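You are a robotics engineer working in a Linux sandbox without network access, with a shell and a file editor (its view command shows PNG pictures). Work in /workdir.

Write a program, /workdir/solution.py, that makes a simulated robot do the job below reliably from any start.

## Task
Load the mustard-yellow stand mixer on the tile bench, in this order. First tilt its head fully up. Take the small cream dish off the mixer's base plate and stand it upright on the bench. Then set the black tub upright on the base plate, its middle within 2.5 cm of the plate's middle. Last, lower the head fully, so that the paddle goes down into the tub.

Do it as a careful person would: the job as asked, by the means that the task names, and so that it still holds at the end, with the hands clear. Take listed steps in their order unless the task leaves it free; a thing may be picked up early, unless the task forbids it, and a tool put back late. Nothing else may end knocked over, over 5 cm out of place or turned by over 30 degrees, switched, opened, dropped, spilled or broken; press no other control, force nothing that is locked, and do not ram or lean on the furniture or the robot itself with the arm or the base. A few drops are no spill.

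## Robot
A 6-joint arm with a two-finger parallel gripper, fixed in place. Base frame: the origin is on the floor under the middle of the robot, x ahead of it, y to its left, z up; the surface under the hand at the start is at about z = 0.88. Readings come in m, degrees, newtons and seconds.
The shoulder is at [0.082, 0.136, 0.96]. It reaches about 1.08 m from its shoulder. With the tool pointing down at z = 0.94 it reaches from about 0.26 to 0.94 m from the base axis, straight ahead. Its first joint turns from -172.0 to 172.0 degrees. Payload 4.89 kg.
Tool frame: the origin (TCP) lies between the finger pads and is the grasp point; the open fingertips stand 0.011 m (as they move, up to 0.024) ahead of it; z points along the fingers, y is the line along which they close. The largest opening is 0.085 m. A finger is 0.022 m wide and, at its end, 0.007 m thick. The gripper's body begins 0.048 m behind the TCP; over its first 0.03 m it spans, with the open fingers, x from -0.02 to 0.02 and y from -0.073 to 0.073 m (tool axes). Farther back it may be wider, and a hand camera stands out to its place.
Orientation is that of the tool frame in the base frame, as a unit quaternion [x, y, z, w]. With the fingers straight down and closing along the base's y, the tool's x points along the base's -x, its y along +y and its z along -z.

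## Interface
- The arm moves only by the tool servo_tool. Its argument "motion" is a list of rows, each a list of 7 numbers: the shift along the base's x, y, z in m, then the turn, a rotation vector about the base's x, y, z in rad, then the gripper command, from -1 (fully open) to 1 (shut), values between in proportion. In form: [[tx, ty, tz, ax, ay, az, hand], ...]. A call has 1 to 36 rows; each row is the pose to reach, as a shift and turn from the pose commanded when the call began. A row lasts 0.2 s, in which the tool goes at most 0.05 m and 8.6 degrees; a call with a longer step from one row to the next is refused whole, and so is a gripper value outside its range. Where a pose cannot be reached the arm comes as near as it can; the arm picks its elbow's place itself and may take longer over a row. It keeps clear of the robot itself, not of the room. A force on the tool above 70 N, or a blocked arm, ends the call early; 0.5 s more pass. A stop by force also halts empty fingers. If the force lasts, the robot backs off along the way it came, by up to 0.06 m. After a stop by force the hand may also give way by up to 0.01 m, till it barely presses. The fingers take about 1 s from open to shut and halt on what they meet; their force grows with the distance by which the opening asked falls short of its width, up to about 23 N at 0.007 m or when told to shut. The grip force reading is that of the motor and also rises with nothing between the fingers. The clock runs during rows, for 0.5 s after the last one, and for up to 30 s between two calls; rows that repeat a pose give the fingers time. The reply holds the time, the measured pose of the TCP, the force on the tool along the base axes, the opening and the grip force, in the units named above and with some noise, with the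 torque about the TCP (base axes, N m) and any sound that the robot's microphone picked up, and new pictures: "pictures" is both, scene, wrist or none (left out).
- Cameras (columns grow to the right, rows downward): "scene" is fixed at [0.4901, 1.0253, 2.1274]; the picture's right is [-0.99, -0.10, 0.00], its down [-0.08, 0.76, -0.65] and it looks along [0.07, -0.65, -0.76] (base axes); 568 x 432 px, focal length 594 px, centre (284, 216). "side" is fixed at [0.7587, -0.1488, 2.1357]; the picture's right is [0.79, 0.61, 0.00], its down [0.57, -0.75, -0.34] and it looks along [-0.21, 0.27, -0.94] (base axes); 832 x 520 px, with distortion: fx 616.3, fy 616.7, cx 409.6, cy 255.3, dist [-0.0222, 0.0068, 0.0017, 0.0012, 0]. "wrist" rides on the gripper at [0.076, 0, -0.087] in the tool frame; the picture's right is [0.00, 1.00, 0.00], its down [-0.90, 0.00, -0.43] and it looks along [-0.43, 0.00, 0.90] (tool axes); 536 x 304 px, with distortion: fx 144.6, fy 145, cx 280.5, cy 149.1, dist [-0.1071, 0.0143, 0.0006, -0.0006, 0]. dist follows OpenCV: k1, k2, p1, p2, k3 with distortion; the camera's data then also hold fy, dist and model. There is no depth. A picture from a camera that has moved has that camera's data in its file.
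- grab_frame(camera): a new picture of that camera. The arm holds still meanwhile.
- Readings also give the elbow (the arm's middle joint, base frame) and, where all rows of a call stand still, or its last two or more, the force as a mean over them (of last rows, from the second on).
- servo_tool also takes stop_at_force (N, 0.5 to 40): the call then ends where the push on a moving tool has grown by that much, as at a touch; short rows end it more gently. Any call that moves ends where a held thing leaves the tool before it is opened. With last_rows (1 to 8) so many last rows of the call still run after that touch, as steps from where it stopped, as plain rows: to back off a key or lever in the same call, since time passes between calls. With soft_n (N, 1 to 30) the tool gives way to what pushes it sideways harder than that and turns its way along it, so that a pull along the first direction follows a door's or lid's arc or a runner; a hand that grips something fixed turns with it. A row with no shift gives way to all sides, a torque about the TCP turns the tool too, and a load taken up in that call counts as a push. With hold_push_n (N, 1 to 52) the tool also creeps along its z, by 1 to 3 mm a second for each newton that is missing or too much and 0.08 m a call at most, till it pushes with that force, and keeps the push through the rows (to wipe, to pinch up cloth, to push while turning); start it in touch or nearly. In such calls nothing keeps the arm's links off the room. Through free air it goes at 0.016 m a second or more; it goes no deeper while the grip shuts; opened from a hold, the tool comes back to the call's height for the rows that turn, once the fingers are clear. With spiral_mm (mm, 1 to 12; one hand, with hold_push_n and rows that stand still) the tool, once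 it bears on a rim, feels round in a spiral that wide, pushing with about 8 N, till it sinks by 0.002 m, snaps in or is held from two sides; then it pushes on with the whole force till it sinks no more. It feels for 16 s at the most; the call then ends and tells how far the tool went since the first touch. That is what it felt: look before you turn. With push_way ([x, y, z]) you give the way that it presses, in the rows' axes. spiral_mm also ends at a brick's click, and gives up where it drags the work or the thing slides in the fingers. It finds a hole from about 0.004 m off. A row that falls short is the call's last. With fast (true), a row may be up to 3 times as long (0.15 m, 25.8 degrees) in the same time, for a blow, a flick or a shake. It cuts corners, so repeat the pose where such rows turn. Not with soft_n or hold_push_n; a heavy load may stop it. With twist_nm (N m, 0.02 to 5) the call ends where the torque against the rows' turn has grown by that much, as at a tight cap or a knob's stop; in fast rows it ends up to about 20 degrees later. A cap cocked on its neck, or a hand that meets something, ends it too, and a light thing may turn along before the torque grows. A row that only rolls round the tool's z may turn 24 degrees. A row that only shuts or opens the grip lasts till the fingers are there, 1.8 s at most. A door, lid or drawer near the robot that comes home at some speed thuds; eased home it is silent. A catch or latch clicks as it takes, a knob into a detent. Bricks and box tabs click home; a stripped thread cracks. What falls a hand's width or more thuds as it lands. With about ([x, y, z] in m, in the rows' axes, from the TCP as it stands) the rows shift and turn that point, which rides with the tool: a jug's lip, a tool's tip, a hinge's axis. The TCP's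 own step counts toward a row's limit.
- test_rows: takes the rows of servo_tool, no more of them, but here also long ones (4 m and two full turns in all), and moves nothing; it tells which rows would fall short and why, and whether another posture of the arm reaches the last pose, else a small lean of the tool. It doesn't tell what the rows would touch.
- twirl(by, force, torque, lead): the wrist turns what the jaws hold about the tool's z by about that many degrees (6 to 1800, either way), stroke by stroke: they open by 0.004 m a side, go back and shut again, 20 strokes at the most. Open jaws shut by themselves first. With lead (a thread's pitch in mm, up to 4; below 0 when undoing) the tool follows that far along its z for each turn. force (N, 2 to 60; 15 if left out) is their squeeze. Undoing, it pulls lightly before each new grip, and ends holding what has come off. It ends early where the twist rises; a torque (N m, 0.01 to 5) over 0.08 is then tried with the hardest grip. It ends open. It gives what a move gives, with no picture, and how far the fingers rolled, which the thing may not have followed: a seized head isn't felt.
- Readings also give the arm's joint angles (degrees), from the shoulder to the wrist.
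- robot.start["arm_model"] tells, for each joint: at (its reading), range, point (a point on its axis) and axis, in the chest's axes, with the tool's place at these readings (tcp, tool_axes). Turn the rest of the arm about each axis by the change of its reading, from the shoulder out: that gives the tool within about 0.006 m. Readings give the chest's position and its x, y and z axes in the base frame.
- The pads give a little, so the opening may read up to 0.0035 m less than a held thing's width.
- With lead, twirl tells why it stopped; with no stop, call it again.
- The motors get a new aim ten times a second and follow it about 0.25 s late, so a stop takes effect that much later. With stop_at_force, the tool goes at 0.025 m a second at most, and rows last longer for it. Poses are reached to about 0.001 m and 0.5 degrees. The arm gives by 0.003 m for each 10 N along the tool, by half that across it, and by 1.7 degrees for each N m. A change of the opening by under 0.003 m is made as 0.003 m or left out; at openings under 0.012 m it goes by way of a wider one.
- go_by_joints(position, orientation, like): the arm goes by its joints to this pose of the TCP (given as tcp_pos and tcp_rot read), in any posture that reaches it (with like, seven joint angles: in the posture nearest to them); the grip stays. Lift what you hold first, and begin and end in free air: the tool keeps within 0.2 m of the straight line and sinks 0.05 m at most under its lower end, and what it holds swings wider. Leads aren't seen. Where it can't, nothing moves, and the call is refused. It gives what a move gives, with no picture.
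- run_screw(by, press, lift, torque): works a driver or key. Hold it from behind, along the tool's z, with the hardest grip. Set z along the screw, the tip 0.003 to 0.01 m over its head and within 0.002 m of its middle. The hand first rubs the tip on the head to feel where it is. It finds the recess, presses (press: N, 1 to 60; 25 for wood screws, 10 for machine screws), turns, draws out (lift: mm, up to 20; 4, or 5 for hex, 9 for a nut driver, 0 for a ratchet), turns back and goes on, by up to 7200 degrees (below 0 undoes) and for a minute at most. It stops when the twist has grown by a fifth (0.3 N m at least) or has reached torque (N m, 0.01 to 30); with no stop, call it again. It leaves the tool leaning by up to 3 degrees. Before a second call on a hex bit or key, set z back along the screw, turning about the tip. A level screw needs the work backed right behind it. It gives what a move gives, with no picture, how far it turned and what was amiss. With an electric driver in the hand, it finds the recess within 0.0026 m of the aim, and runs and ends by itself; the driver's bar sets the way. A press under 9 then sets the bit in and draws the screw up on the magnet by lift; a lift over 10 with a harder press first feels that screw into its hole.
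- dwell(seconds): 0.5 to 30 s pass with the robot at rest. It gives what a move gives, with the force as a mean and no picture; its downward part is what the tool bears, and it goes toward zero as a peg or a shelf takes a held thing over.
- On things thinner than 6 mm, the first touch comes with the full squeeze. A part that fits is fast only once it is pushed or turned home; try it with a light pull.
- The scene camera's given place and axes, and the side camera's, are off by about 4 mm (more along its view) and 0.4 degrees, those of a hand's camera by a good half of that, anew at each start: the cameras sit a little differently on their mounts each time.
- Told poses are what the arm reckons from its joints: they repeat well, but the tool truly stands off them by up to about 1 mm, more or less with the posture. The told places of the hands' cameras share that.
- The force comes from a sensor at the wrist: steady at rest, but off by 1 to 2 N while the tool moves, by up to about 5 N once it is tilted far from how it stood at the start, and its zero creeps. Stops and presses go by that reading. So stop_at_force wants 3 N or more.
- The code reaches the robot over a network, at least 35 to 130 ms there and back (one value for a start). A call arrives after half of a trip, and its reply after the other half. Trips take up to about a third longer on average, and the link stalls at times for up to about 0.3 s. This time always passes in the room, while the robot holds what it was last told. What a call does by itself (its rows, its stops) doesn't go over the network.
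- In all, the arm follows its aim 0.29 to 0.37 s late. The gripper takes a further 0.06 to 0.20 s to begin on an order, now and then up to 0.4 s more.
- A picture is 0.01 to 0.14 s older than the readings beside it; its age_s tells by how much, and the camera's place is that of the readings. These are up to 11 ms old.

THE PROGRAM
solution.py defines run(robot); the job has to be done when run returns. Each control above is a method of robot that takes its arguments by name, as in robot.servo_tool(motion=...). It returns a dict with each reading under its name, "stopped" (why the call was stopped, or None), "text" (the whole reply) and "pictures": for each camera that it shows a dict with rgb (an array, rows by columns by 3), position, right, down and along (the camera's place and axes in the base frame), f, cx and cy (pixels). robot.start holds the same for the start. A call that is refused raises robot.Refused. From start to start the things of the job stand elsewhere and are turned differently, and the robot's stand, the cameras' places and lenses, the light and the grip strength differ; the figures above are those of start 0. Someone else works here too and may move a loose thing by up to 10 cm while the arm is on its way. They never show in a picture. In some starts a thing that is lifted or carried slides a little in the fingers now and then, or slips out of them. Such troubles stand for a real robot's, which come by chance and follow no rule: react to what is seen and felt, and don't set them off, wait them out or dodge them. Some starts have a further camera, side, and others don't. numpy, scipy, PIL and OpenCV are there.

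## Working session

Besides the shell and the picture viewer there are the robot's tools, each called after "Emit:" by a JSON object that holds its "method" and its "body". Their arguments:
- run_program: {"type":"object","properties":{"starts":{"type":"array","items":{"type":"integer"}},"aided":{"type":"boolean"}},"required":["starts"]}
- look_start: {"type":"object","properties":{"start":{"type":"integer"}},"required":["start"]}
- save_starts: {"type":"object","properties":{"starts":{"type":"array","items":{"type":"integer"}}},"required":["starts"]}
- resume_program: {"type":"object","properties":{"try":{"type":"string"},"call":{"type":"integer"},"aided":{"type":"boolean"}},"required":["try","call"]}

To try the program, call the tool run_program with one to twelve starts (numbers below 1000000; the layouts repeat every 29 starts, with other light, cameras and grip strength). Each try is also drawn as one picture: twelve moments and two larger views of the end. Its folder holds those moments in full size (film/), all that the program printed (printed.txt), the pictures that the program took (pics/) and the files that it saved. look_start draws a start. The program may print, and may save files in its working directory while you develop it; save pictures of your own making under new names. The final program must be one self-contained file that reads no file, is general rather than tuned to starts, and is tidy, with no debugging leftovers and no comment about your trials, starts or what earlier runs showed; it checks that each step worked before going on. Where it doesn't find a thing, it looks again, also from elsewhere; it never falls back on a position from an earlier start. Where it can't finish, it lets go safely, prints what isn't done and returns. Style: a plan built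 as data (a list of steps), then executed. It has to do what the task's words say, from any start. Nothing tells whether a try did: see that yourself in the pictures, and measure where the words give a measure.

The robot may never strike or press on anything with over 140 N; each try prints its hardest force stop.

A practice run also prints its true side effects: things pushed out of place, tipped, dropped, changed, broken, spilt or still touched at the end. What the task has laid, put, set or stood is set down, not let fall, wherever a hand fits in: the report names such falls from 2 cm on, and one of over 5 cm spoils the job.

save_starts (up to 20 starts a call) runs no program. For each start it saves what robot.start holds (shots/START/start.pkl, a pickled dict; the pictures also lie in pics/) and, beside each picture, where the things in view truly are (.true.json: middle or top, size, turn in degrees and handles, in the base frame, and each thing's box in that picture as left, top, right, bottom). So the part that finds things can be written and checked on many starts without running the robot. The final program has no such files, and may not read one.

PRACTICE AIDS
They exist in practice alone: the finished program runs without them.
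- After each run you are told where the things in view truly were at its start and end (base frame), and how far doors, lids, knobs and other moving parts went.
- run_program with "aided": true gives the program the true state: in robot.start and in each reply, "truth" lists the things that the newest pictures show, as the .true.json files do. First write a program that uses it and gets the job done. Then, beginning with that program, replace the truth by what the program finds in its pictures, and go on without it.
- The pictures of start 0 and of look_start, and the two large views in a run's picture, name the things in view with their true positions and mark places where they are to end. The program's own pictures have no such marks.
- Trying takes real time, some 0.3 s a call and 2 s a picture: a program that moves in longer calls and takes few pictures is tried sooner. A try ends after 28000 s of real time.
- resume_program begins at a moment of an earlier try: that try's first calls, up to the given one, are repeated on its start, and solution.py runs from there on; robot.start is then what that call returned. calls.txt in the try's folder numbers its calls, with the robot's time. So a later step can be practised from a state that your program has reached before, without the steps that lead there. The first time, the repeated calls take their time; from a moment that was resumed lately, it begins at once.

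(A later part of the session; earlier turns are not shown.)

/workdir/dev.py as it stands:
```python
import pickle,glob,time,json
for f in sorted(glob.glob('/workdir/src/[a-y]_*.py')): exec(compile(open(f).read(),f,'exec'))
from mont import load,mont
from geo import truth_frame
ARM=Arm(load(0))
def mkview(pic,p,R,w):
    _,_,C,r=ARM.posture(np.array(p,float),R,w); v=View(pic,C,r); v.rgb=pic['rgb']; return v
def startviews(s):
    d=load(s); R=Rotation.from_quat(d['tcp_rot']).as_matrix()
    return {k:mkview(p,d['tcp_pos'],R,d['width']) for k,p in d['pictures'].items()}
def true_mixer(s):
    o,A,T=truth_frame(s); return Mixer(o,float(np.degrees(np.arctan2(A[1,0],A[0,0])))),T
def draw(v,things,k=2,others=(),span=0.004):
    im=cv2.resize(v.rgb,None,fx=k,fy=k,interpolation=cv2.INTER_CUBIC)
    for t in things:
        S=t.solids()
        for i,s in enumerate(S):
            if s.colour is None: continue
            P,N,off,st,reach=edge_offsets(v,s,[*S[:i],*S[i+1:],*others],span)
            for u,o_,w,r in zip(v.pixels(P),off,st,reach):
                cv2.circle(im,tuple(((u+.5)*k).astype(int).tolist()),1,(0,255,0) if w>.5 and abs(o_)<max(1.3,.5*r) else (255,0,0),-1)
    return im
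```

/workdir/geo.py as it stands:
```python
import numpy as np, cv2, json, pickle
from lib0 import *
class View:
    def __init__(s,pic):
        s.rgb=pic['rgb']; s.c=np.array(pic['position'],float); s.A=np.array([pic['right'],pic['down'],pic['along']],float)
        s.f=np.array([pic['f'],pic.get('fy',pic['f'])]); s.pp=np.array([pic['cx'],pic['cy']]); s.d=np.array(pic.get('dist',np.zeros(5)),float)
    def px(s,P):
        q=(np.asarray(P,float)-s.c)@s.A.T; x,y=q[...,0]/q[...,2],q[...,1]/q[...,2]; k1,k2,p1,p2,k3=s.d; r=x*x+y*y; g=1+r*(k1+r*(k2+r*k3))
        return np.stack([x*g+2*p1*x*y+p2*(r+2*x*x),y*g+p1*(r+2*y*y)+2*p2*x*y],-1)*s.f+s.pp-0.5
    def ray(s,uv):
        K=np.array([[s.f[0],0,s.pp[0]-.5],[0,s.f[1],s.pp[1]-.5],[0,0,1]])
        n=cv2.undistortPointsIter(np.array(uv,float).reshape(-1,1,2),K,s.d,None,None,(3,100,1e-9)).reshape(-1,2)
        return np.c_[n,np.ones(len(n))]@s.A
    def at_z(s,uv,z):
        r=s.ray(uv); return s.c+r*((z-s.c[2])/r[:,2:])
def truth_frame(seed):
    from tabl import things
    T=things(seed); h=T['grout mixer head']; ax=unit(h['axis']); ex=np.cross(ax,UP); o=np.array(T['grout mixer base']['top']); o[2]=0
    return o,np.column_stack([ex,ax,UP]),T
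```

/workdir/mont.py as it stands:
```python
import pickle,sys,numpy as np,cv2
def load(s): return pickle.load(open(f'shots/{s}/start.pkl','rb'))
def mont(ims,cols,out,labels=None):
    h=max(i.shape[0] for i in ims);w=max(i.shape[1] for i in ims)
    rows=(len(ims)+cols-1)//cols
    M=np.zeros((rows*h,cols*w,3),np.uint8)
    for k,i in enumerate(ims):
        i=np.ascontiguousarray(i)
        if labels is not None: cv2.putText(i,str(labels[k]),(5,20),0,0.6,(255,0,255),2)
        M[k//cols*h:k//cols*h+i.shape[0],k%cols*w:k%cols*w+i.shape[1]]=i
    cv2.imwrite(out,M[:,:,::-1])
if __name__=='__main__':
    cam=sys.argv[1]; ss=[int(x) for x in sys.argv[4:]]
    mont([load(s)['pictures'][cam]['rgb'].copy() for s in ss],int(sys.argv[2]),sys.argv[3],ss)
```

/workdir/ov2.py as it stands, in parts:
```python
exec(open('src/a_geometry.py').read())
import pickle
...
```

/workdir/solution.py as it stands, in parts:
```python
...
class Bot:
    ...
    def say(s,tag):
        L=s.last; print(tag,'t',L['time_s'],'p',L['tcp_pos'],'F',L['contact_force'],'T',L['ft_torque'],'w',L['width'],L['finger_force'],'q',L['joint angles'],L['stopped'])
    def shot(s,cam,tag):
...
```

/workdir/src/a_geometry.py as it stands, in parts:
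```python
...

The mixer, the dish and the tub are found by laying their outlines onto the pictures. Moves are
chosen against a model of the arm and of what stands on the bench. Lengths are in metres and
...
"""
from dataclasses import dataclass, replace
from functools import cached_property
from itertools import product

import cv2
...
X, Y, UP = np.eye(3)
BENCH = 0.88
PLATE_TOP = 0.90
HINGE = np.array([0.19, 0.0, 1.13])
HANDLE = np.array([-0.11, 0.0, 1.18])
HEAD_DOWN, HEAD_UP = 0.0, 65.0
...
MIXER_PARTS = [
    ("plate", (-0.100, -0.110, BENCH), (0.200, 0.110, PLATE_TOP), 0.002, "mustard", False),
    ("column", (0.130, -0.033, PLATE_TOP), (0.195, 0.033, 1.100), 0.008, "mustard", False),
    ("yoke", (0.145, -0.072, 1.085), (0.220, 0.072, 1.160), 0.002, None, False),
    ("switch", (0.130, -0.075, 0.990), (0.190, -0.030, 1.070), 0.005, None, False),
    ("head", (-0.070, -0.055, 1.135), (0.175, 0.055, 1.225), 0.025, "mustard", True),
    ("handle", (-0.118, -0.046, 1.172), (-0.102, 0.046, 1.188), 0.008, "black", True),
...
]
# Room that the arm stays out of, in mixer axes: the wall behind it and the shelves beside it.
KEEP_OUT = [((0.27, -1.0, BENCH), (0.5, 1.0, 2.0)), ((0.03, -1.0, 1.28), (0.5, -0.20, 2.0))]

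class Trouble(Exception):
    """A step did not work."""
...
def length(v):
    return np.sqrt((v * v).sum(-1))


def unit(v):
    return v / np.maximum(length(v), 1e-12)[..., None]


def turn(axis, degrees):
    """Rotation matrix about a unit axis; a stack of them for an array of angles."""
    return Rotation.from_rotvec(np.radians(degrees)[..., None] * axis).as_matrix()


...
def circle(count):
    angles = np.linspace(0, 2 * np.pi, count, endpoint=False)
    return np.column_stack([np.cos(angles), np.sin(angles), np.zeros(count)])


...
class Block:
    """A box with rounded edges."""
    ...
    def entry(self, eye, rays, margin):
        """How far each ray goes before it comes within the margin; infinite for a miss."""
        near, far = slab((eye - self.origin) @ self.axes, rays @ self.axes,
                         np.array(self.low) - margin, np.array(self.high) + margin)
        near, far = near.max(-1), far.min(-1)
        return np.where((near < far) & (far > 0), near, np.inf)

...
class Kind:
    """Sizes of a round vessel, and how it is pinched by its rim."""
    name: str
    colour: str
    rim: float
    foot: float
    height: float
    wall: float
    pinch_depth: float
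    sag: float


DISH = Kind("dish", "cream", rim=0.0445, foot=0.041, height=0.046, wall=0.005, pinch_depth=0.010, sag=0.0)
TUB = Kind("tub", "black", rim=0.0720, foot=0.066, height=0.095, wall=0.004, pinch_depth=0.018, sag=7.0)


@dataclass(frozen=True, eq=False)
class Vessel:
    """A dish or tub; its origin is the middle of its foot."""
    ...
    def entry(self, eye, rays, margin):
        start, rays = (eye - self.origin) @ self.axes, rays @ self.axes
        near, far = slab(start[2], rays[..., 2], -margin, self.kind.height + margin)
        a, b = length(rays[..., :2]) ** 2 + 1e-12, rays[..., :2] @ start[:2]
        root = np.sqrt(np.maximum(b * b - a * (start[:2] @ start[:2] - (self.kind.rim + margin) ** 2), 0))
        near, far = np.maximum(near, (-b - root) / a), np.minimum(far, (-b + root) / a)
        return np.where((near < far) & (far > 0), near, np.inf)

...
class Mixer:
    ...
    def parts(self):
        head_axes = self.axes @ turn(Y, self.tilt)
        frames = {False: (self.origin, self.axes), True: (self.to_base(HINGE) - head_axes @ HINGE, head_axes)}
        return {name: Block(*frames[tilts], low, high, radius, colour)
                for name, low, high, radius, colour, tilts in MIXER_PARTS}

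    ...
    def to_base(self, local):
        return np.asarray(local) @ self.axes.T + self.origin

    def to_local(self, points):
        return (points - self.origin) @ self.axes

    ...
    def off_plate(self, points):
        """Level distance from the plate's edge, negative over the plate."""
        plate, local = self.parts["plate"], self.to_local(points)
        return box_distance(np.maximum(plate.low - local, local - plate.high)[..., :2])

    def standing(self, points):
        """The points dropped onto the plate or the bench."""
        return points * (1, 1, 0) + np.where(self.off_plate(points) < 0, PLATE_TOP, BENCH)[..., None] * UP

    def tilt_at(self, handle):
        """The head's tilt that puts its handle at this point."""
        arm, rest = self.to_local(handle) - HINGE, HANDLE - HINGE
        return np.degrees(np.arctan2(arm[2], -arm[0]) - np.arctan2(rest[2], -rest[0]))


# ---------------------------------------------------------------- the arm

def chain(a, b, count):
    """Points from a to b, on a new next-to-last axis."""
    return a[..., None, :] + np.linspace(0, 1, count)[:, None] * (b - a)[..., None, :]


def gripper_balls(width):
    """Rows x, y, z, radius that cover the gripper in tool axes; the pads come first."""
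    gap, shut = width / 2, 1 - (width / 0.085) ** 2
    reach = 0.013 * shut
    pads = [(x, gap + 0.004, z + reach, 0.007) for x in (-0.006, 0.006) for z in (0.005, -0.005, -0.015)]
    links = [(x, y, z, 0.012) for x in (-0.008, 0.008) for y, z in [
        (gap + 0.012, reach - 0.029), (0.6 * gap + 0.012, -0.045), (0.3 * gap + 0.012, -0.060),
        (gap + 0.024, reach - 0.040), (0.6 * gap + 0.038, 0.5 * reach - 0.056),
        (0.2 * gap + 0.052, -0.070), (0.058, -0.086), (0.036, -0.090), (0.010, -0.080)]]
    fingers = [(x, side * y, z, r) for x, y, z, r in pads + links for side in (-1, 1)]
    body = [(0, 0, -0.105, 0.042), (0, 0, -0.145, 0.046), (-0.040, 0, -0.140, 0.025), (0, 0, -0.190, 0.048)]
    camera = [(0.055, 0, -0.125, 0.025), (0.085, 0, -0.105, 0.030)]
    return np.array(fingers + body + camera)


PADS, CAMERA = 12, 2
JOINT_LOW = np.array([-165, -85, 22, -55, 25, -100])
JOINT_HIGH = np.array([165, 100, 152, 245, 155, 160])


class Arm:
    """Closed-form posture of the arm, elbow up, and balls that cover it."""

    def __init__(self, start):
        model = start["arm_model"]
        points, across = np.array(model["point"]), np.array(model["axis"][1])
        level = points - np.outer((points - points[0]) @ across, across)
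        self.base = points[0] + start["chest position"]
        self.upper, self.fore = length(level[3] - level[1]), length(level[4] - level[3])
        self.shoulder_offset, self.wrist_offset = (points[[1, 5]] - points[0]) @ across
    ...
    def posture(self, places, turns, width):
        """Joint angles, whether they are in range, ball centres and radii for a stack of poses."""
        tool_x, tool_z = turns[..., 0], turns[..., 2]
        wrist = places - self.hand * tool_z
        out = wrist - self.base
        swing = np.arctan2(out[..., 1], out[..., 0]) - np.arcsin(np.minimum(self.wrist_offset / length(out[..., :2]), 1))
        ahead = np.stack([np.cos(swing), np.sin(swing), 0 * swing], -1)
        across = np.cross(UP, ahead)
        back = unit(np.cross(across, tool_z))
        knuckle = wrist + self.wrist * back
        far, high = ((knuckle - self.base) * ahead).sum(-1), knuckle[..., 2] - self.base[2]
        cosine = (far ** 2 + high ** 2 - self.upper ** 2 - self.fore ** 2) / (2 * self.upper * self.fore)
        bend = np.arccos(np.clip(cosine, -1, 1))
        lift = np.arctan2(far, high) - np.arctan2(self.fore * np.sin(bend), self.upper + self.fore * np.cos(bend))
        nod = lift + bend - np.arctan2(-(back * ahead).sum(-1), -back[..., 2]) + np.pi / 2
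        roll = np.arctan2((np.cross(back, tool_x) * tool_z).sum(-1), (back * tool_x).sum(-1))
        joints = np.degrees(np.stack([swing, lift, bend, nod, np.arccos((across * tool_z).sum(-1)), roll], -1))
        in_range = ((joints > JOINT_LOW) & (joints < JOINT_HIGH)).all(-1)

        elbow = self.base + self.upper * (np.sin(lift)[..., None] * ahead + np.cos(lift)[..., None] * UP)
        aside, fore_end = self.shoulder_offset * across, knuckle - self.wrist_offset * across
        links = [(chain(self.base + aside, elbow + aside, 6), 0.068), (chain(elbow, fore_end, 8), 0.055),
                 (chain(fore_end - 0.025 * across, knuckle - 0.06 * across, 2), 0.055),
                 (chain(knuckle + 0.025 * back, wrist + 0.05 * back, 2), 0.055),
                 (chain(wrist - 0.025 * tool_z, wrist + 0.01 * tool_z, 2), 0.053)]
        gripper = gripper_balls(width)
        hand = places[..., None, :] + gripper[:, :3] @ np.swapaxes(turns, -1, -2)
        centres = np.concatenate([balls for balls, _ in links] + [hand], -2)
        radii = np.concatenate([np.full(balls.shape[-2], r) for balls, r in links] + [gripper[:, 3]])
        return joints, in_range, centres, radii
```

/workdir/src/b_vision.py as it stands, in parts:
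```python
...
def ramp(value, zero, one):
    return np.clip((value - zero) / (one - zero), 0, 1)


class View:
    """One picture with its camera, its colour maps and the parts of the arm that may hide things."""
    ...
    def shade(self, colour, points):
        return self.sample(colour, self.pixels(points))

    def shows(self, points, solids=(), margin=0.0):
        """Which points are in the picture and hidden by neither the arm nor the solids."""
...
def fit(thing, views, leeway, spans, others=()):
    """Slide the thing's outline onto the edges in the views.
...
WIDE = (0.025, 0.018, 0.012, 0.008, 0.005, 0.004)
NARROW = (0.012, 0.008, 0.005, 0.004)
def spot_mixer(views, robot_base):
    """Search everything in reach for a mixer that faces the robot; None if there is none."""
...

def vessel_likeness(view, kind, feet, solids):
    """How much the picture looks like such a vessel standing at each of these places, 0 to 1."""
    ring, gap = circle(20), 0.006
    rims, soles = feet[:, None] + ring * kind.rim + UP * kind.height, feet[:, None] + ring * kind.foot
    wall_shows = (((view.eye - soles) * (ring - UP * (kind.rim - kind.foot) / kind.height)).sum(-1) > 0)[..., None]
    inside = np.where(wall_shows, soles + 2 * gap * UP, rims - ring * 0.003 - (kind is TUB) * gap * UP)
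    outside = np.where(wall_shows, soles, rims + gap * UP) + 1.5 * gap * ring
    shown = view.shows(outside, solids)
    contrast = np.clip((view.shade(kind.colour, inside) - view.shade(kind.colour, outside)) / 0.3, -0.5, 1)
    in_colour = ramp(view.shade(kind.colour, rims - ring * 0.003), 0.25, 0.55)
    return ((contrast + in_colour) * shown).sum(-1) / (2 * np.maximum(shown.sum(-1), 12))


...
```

View /workdir/v/a.png

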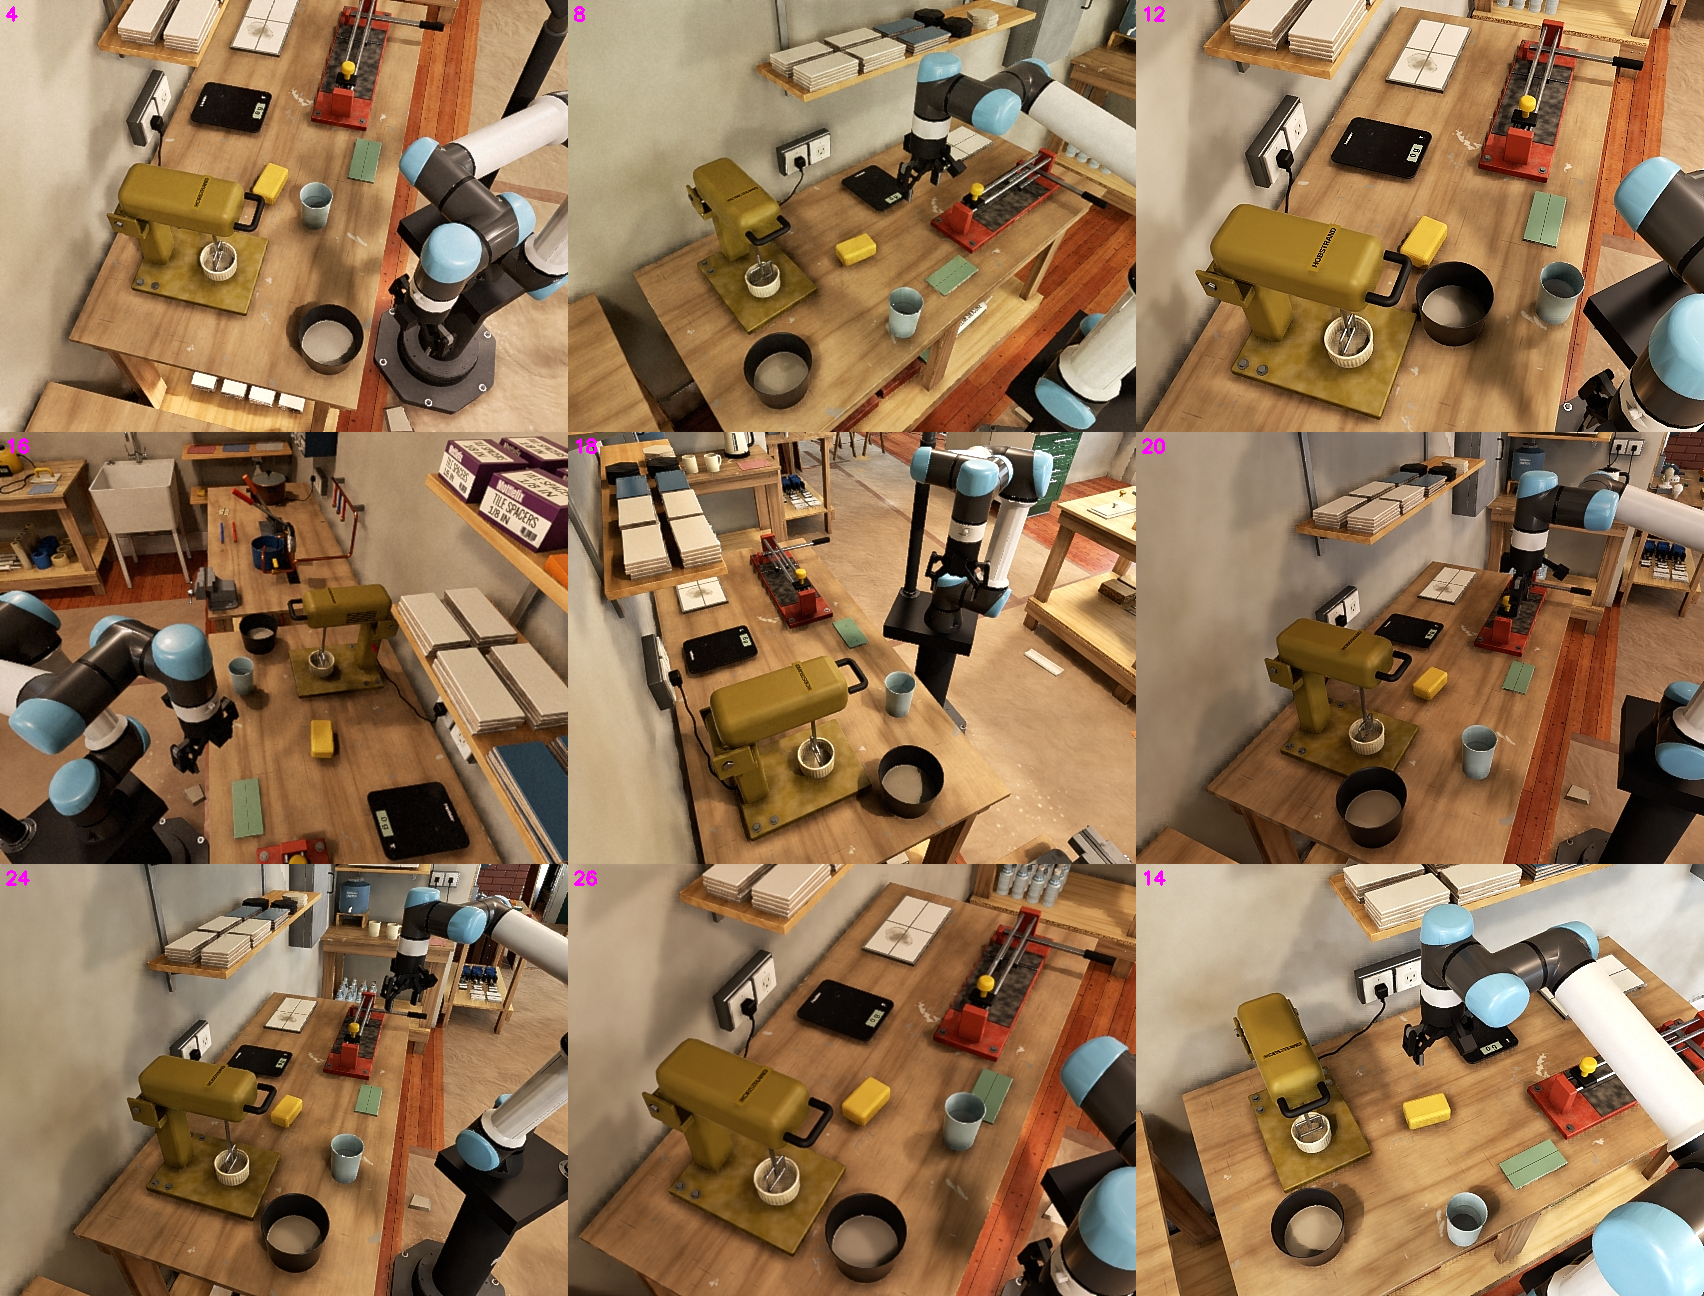

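```bash
cd /workdir && python3 - <<'EOF'
import re
p='src/a_geometry.py'; s=open(p).read()
s=s.replace("from dataclasses import dataclass, replace\nfrom functools import cached_property\nfrom itertools import product\n",
"import heapq\nfrom dataclasses import dataclass, replace\nfrom functools import cached_property\nfrom itertools import product\n")
s=s.replace('("head", (-0.070, -0.055, 1.135), (0.175, 0.055, 1.225), 0.025','("head", (-0.070, -0.054, 1.130), (0.175, 0.054, 1.221), 0.025')
s=s.replace('''    wall: float
    pinch_depth: float
    sag: float
''','''    pinch_radius: float
    pinch_depth: float
    sag: float
    landing_force: float
''')
s=s.replace('''DISH = Kind("dish", "cream", rim=0.0445, foot=0.041, height=0.046, wall=0.005, pinch_depth=0.010, sag=0.0)
TUB = Kind("tub", "black", rim=0.0720, foot=0.066, height=0.095, wall=0.004, pinch_depth=0.018, sag=7.0)
''','''DISH = Kind("dish", "cream", rim=0.0445, foot=0.041, height=0.046,
            pinch_radius=0.039, pinch_depth=0.010, sag=0.0, landing_force=4.0)
TUB = Kind("tub", "black", rim=0.0720, foot=0.066, height=0.095,
           pinch_radius=0.067, pinch_depth=0.018, sag=7.0, landing_force=6.0)
''')
s=s.replace('''    def standing(self, points):
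        """The points dropped onto the plate or the bench."""
        return points * (1, 1, 0) + np.where(self.off_plate(points) < 0, PLATE_TOP, BENCH)[..., None] * UP
''','''    def resting(self, kind, points):
        """Feet and axes of vessels put down at the points: on the plate, on the bench or across the edge."""
        off = self.off_plate(points)
        outward = unit(np.stack([self.off_plate(points + 0.001 * way) - off for way in (X, Y, UP)], -1))
        slope = np.where((off > 0) & (off < kind.foot), (PLATE_TOP - BENCH) / (np.abs(off) + kind.foot), 0)
        heights = np.where(off > 0, BENCH + slope * kind.foot, PLATE_TOP)
        axes = Rotation.from_rotvec(np.cross(UP, outward) * np.arctan(slope)[..., None]).as_matrix()
        return points * (1, 1, 0) + heights[..., None] * UP, axes
''')
s=s.replace('''    body = [(0, 0, -0.105, 0.042),''','''    body = [(0, 0, -0.088, 0.028), (0, 0, -0.105, 0.042),''')
s=s.replace("PADS, CAMERA = 12, 2\n","")
s=s.replace("in tool axes; the pads come first.","in tool axes.")
s=s.replace('''"""Joint angles, whether they are in range, ball centres and radii for a stack of poses."""''','''"""Degrees left to the nearest joint limit, and ball centres and radii, for a stack of poses."""''')
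s=s.replace('''        in_range = ((joints > JOINT_LOW) & (joints < JOINT_HIGH)).all(-1)
''','''        leeway = np.minimum(joints - JOINT_LOW, JOINT_HIGH - joints).min(-1)
''')
s=s.replace("return joints, in_range, centres, radii","return leeway, centres, radii")
s=s.replace("chain(fore_end - 0.025 * across, knuckle - 0.06 * across, 2)","chain(fore_end - 0.03 * across, knuckle - 0.06 * across, 2)")
s=s.replace('''# ---------------------------------------------------------------- the arm

''','''# ---------------------------------------------------------------- the arm

@dataclass(frozen=True, eq=False)
class Pose:
    place: np.ndarray
    axes: np.ndarray

    def shifted(self, by):
        return Pose(self.place + by, self.axes)

    def backed(self, by):
        return self.shifted(-by * self.axes[:, 2])

    def turn_to(self, other):
        return Rotation.from_matrix(other.axes @ self.axes.T).as_rotvec()

    def effort_to(self, other):
        return length(other.place - self.place) + 0.12 * length(self.turn_to(other))

    def toward(self, other, shares):
        turns = Rotation.from_rotvec(np.outer(shares, self.turn_to(other))).as_matrix() @ self.axes
        return [Pose(self.place + share * (other.place - self.place), axes) for share, axes in zip(shares, turns)]

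    def line_to(self, other, step, degrees=7.5, eased=False):
        """Poses on the straight way, no farther apart than the step and the degrees."""
        rows = max(length(other.place - self.place) / step, np.degrees(length(self.turn_to(other))) / degrees)
        shares = np.linspace(0, 1, int(rows * (1.5 if eased else 1)) + 2)[1:]
        return self.toward(other, shares ** 2 * (3 - 2 * shares) if eased else shares)


def pointing(heading, lean):
    """Tool axes with the fingers leaning from straight down toward the heading, the camera on top."""
    return turn(UP, heading) @ turn(Y, -lean) @ np.diag([1.0, -1.0, -1.0])


''')
open(p,'w').write(s)

p='src/b_vision.py'; s=open(p).read()
i=s.index('def vessel_likeness')
s=s[:i]+'''def vessel_likeness(view, kind, feet, axes, solids):
    """How much the picture looks like such a vessel at each of these feet and axes, 0 to 1."""
    ring, up, gap = circle(20) @ np.swapaxes(axes, 1, 2), axes[:, None, :, 2], 0.006
    rims, soles = feet[:, None] + ring * kind.rim + up * kind.height, feet[:, None] + ring * kind.foot
    wall_shows = (((view.eye - soles) * (ring - up * (kind.rim - kind.foot) / kind.height)).sum(-1) > 0)[..., None]
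    inside = np.where(wall_shows, soles + 2 * gap * up, rims - ring * 0.003 - (kind is TUB) * gap * up)
    outside = np.where(wall_shows, soles, rims + gap * up) + 1.5 * gap * ring
    shown = view.shows(outside, solids)
    contrast = np.clip((view.shade(kind.colour, inside) - view.shade(kind.colour, outside)) / 0.3, -0.5, 1)
    in_colour = ramp(view.shade(kind.colour, rims - ring * 0.003), 0.25, 0.55)
    return ((contrast + in_colour) * shown).sum(-1) / (2 * np.maximum(shown.sum(-1), 12))


def spot_vessel(view, kind, mixer, others, around, radius):
    """The best match for a standing vessel within the radius of a place: its quality, 0 to 1, and itself."""
    steps = np.arange(-radius, radius, 0.008)
    feet = around + np.array([(x, y, 0) for x, y in product(steps, steps) if np.hypot(x, y) < radius])
    solids = [mixer.parts[name] for name in ("column", "yoke", "head")] + list(others)
    for solid in solids:
        feet = feet[solid.distance(feet * (1, 1, 0) + UP * (PLATE_TOP + 0.01)) > 0.6 * kind.rim]
    feet, axes = mixer.resting(kind, feet)
    scores, found = vessel_likeness(view, kind, feet, axes, solids), []
    while len(found) < 3 and scores.max(initial=0) > 0.45:
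        best = scores.argmax()
        vessel, share, matched = fit(Vessel(kind, feet[best], axes[best]), [view], dict(x=0.02, y=0.02), NARROW, solids)
        found.append((share * scores[best] * (matched > 1.5 * kind.rim), vessel))
        scores[length(feet - feet[best]) < 0.03] = 0
    return max(found, key=lambda result: result[0], default=(0, None))


class Clutter:
    """What else stands on the bench: all room through which no picture shows bare wood."""
    CELL, CORNER, SHAPE = 0.01, np.array([-0.46, -0.56, BENCH]), (72, 90, 14)

    def __init__(self, mixer, views, known):
        self.mixer = mixer
        self.cells = mixer.to_base(self.CORNER + self.CELL * np.moveaxis(np.indices(self.SHAPE), 0, -1))
        empty, covered = np.zeros(self.SHAPE, bool), np.zeros(self.SHAPE, bool)
        for view in views:
            telling = view.shows(self.cells)
            rays = unit(self.cells[telling] - view.eye)
            telling[telling] = np.all([np.isinf(solid.entry(view.eye, rays, 0.008)) for solid in known], 0)
            wood = view.shade("wood", self.cells) > 0.5
            empty, covered = empty | (telling & wood), covered | (telling & ~wood)
        filled = np.logical_and.accumulate(~empty, -1) & covered[..., :1]
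        filled &= np.logical_or.accumulate((filled & covered)[..., ::-1], -1)[..., ::-1]
        filled = ndimage.binary_opening(filled, np.ones((3, 3, 1)))
        bare = ndimage.binary_closing(empty[..., 0], np.ones((3, 3)))
        self.bare_round = self.CELL * ndimage.distance_transform_edt(bare)
        air = np.pad(~filled, ((0, 0), (0, 0), (0, 10)), constant_values=True)
        air[0, 0, 0] = False
        self.room = self.CELL * (ndimage.distance_transform_edt(air) - 0.5)

    def distance(self, points):
        index = np.moveaxis(self.mixer.to_local(points) - self.CORNER, -1, 0) / self.CELL
        return ndimage.map_coordinates(self.room, index, order=1, cval=1.0)
'''
open(p,'w').write(s)
EOF
cat > src/c_planning.py <<'EOF'


# ---------------------------------------------------------------- planning

OPENING = 0.040
HOVER = 0.065
AMPLE_ROOM, LEAST_ROOM = 0.04, 0.005
WAYPOINTS = list(product((-0.32, -0.20, -0.08), (-0.26, -0.13, 0.0), (1.08, 1.22, 1.40)))


def crowding(room):
    """The cost of having only this much room, in metres of detour."""
    return np.where(room < LEAST_ROOM, np.inf, 400 * np.maximum(AMPLE_ROOM - room, 0) ** 2)


@dataclass(frozen=True)
class HandleGrip:
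    """The fingers above and below the handle's bar; the hand pitches down as the head goes up."""
    low_pitch: float
    high_pitch: float
    yaw: float

    def pose(self, mixer, tilt):
        pitch = np.interp(tilt, (HEAD_DOWN, HEAD_UP), (self.low_pitch, self.high_pitch))
        axes = mixer.axes @ turn(Y, pitch) @ turn(UP, self.yaw) @ np.column_stack([Y, UP, X])
        return Pose(mixer.to_base(HINGE + turn(Y, tilt) @ (HANDLE - HINGE)), axes).backed(0.003)


@dataclass(frozen=True)
class Pinch:
    """One finger inside the rim and one outside, on the left (1) or right (-1) of the heading."""
    heading: float
    lean: float
    side: int

    def pose(self, vessel, sag=0.0):
        """With sag, the hand is rolled so that a vessel that droops by so much hangs level."""
        kind, (ahead, left, _) = vessel.kind, turn(UP, self.heading).T
        place = self.side * kind.pinch_radius * left + (kind.height - kind.pinch_depth) * UP
        axes = turn(ahead, -self.side * sag) @ pointing(self.heading, self.lean)
        return Pose(vessel.origin + vessel.axes @ place, vessel.axes @ axes)


@dataclass(frozen=True, eq=False)
class Carry:
    """A way to take a vessel to a spot: the pinch, the hand's heading at the end, the lift and the bend."""
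    pinch: Pinch
    last_heading: float
    spot: np.ndarray
    lift: float
    bend: float

    def poses(self, mixer, vessel):
        """From just above where the vessel stands to just above the spot, stepping over the plate's edge."""
        kind, way = vessel.kind, self.spot - vessel.origin
        swing = (self.last_heading - self.pinch.heading + 180) % 360 - 180
        shares = np.linspace(0, 1, int(max((length(way) + 2 * abs(self.bend)) / 0.008, abs(swing) / 3)) + 2)
        feet = vessel.origin + np.outer(shares, way) + np.outer(np.sin(np.pi * shares), self.bend * unit(np.cross(UP, way)))
        over_plate = ramp(mixer.off_plate(feet), kind.rim + 0.04, kind.rim + 0.015)
        feet[:, 2] = BENCH + self.lift + (PLATE_TOP - BENCH) * over_plate
        return [replace(self.pinch, heading=self.pinch.heading + share * swing).pose(Vessel(kind, foot, np.eye(3)), kind.sag)
                for share, foot in zip(shares, feet)]


class Planner:
    """Chooses grips and paths that keep the arm within its limits and off the solids."""

    def __init__(self, arm, mixer, solids):
        self.arm, self.mixer = arm, mixer
        fixed = [Block(mixer.origin, mixer.axes, low, high) for low, high in KEEP_OUT]
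        self.solids = fixed + [part for name, part in mixer.parts.items() if name != "plate"] + solids

    def room(self, poses, load=None, but=()):
        """Least distance to anything at each pose; nearness to a joint's limit counts as well."""
        places, turns = np.array([pose.place for pose in poses]), np.array([pose.axes for pose in poses])
        leeway, centres, radii = self.arm.posture(places, turns, OPENING)
        if load is not None:
            centres = np.concatenate([centres, places[:, None] + load @ np.swapaxes(turns, 1, 2)], 1)
            radii = np.append(radii, np.zeros(len(load)))
        gaps = [(solid.distance(centres) - radii).min(-1) for solid in self.solids if solid not in but]
        return np.min([0.005 * leeway, *gaps], 0)

    def route(self, start, goal):
        """Corner poses of the shortest clear way, by waypoints in front of the mixer where needed."""
        ends = self.room([start, goal])

        def is_clear(a, b, margin):
            poses = a.line_to(b, 0.015, 4.0)
            places = np.array([pose.place for pose in poses])
            near_ends = [room - 0.005 + 0.2 * length(places - end.place) for room, end in zip(ends, (start, goal))]
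            return (self.room(poses) >= np.minimum(margin, np.minimum(*near_ends))).all()

        turns = [pose.axes for pose in start.toward(goal, [0, 0.5, 1])] + [self.mixer.axes @ pointing(70, 30)]
        waypoints = [Pose(self.mixer.to_base(place), axes) for place, axes in product(WAYPOINTS, turns)]
        nodes = [start, goal] + [pose for pose, room in zip(waypoints, self.room(waypoints)) if room > AMPLE_ROOM]
        for margin in (0.03, 0.012) if ends[1] >= LEAST_ROOM else ():
            frontier, reached = [(0.0, 0.0, [0])], set()
            while frontier:
                _, spent, trail = heapq.heappop(frontier)
                here = nodes[trail[-1]]
                if trail[-1] in reached or (reached and not is_clear(nodes[trail[-2]], here, margin)):
                    continue
                if here is goal:
                    return [nodes[index] for index in trail[1:]]
                reached.add(trail[-1])
                for index in set(range(len(nodes))) - reached:
                    cost = spent + here.effort_to(nodes[index]) + 0.05
                    heapq.heappush(frontier, (cost + nodes[index].effort_to(goal), cost, trail + [index]))
        raise Trouble("there is no clear way for the arm")

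    def handle_grip(self, stand_off):
        """The grip that reaches the whole swing of the head, and the approach at both of its ends."""
        head = [self.mixer.parts[name] for name, *_, tilts in MIXER_PARTS if tilts]

        def cost(grip):
            arc = [grip.pose(self.mixer, tilt) for tilt in np.linspace(HEAD_DOWN - 2, HEAD_UP + 2, 8)]
            room = self.room(arc + [arc[0].backed(stand_off), arc[-1].backed(stand_off)], but=head).min()
            return crowding(room) + 0.004 * (abs(grip.low_pitch - 10) + abs(grip.high_pitch - 40) + abs(grip.yaw))

        grips = [HandleGrip(*angles) for angles in product((10, 20), range(10, 41, 5), (0, 10, 20))]
        best = min(grips, key=cost)
        if np.isinf(cost(best)):
            raise Trouble("the head's swing is out of reach")
        return best

    def pinch_costs(self, vessel, pinches, sag=0.0):
        poses = [pinch.pose(vessel, sag) for pinch in pinches]
        return crowding(np.minimum(self.room(poses), self.room([pose.shifted(HOVER * UP) for pose in poses])))

    def carry(self, hand, vessel, spots):
        """The easiest carry of the vessel to one of the spots, each given with its cost."""
        kind, headings = vessel.kind, self.mixer.yaw + np.arange(-30, 211, 15)
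        swings = 0.002 * np.abs(headings[:, None] - headings)
        options = []
        for lean, side in product((10, 22, 34, 45), (1, -1)):
            pinches = [Pinch(heading, lean, side) for heading in headings]
            picks = self.pinch_costs(vessel, pinches) + 0.005 * abs(lean - 34)
            picks += [0.3 * hand.effort_to(pinch.pose(vessel)) for pinch in pinches]
            for spot_cost, spot in spots:
                costs = picks[:, None] + swings + self.pinch_costs(Vessel(kind, spot, np.eye(3)), pinches, kind.sag)
                first, last = np.unravel_index(costs.argmin(), costs.shape)
                options.append((costs.min() + spot_cost, pinches[first], headings[last], spot))

        ring = np.vstack([circle(12) * kind.rim + UP * height for height in (0, kind.height / 2, kind.height)])
        least, best = np.inf, None
        for cost, pinch, heading, spot in sorted(options, key=lambda option: option[0]):
            held = pinch.pose(Vessel(kind, np.zeros(3), np.eye(3)), kind.sag)
            for lift, bend in product((0.02, 0.07, 0.14), (0, 0.05, -0.05, 0.11, -0.11)):
                total = cost + 6 * (lift - 0.02) + abs(bend)
                if total < least:
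                    carry = Carry(pinch, heading, spot, lift, bend)
                    room = self.room(carry.poses(self.mixer, vessel), (ring - held.place) @ held.axes)
                    total += crowding(np.maximum(room, LEAST_ROOM * (room >= min(room[0], LEAST_ROOM) - 0.003))).mean()
                    least, best = min((least, best), (total, carry), key=lambda option: option[0])
        if best is None:
            raise Trouble(f"there is no clear way to carry the {kind.name}")
        return best
EOF
cat > src/d_job.py <<'EOF'


# ---------------------------------------------------------------- moving

class Hand:
    """The robot's controls, in terms of poses."""

    def __init__(self, robot):
        self.robot, self.arm, self.reading = robot, Arm(robot.start), robot.start
        self.aim, self.opening = self.pose, OPENING
        self.fixed_cameras = [name for name in robot.start["pictures"] if name != "wrist"]

    @property
    def pose(self):
        return Pose(np.array(self.reading["tcp_pos"]), Rotation.from_quat(self.reading["tcp_rot"]).as_matrix())

    @property
    def force(self):
        return np.array(self.reading["contact_force"])

    def holds(self, thinnest, thickest):
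        return self.opening == 0 and thinnest < self.reading["width"] < thickest

    def view(self, picture):
        _, balls, radii = self.arm.posture(self.pose.place, self.pose.axes, self.reading["width"])
        return View(picture, balls, radii)

    def look(self, camera="wrist"):
        return self.view(self.robot.grab_frame(camera=camera)["pictures"][camera])

    def follow(self, poses, **options):
        """Go through the poses. Returns why the robot stopped early, or None."""
        for first in range(0, len(poses), 22):
            batch = poses[first:first + 22]
            rows = [[*(pose.place - self.aim.place), *self.aim.turn_to(pose), 1 - self.opening / 0.0425] for pose in batch]
            try:
                self.reading = self.robot.servo_tool(motion=np.array(rows).tolist(), **options)
            except self.robot.Refused as refusal:
                raise Trouble(f"the robot refused a move: {refusal}") from refusal
            if self.reading["stopped"] or self.pose.effort_to(batch[-1]) > 0.025:
                self.aim = self.pose
                return self.reading["stopped"] or "the arm fell short"
            self.aim = batch[-1]
        return None

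    def move(self, *corners):
        """Go by straight lines through free air."""
        legs = zip((self.aim, *corners), corners)
        stopped = self.follow([pose for a, b in legs for pose in a.line_to(b, 0.04, eased=True)])
        if stopped:
            raise Trouble(f"the arm did not get there: {stopped}")

    def feel_to(self, pose, force, step=0.004):
        """Go slowly toward the pose. Returns whether something stopped the hand."""
        return bool(self.follow(self.aim.line_to(pose, step, 2.0), stop_at_force=force))

    def grip(self, opening):
        self.opening = opening
        self.follow([self.aim])


# ---------------------------------------------------------------- the job

STAND_OFF = 0.10
# The paddle swings in over the front of the tub's rim, so the tub goes a little ahead of the plate's middle.
TUB_SPOT = np.array([-0.008, 0.0, PLATE_TOP])
TUB_TOLERANCE, TASK_TOLERANCE = 0.009, 0.025
# Where the hand looks at the bench from, in mixer axes: place, heading, lean.
LOOKOUTS = [((-0.24, 0.00, 1.17), 90, 25), ((-0.20, -0.28, 1.20), 90, 25),
            ((-0.30, -0.12, 1.15), 45, 35), ((-0.22, 0.10, 1.12), 50, 30), ((-0.10, -0.20, 1.08), 90, 35)]


class Job:
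    """What is known about the bench, and the actions that change it."""

    def __init__(self, robot):
        self.hand = Hand(robot)
        self.mixer, self.clutter, self.vessels, self.head_at = None, None, {}, None

    def others(self, kind=None):
        return [vessel for vessel in self.vessels.values() if vessel.kind is not kind]

    def planner(self, but=None):
        """Until the bench has been surveyed, a layer as high as the things on it is kept clear."""
        unseen = Block(self.mixer.origin, self.mixer.axes, (-0.40, -1.0, 0.0), (0.5, 1.0, BENCH + 0.13))
        return Planner(self.hand.arm, self.mixer, [self.clutter or unseen] + self.others(but))

    def travel(self, goal):
        self.hand.move(*self.planner().route(self.hand.aim, goal))

    # -- finding things

    def find_mixer(self):
        """From the first pictures, else with the hand drawn in and turned to one side after another."""
        hand = self.hand
        views = [hand.view(picture) for picture in hand.robot.start["pictures"].values()]
        for bearing in (0, 45, -45, None):
            self.mixer = spot_mixer(views, hand.arm.base * (1, 1, 0))
            if self.mixer or bearing is None:
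                return
            for angle in (bearing / 2, bearing):
                hand.move(Pose(turn(UP, angle) @ (0.42, 0.10, 1.32), pointing(angle + 90, 0)))
            views = [hand.look(camera) for camera in ["wrist"] + hand.fixed_cameras]

    def refit_mixer(self, views, spans=NARROW, **leeway):
        mixer, share, matched = fit(self.mixer, views, leeway, spans, self.others())
        if share > 0.4 and matched > 0.25:
            self.mixer = mixer
        return self.mixer is mixer

    def sight(self, kind, views, around, radius):
        """Look for the vessel near a place, and note where it is if it is seen."""
        matches = [spot_vessel(view, kind, self.mixer, self.others(kind), around, radius) for view in views]
        quality, vessel = max(matches, key=lambda match: match[0])
        if quality > 0.4:
            self.vessels[kind] = vessel
        return quality > 0.4

    def survey(self):
        """Find the dish, the tub and everything else on the bench, from as many lookouts as it takes."""
        last_seen, self.vessels, self.clutter = self.vessels, {}, self.clutter
        near, far = [], []
        for place, heading, lean in LOOKOUTS:
            try:
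                self.travel(Pose(self.mixer.to_base(place), self.mixer.axes @ pointing(heading, lean)))
            except Trouble:
                continue
            near.append(self.hand.look())
            far += [self.hand.look(camera) for camera in self.hand.fixed_cameras]
            if len(near) < 2:
                continue
            self.refit_mixer(near, x=0.006, y=0.006, yaw=1.0)
            for kind, views, radius in product((TUB, DISH), (near, far), (0.16, 0.45)):
                around = last_seen[kind].origin if kind in last_seen else self.mixer.origin
                if kind not in self.vessels:
                    self.sight(kind, views, around, radius)
            if len(self.vessels) == 2:
                break
        self.clutter = Clutter(self.mixer, near + far, self.mixer.solids() + self.others())

    # -- the head

    def face_handle(self, grip):
        """Stand off in front of the handle and measure the mixer from there."""
        for _ in range(3):
            self.travel(grip.pose(self.mixer, self.mixer.tilt).backed(STAND_OFF))
            before, view = self.mixer, self.hand.look()
            guesses = [replace(before, tilt=tilt) for tilt in (before.tilt, *np.linspace(HEAD_DOWN, HEAD_UP, 4))]
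            leeway = dict(x=0.02, y=0.02, yaw=3.0, tilt=8.0)
            self.mixer = max((fit(guess, [view], leeway, WIDE, self.others()) for guess in guesses), key=lambda f: f[2])[0]
            if not self.refit_mixer([view], **leeway):
                self.mixer = before
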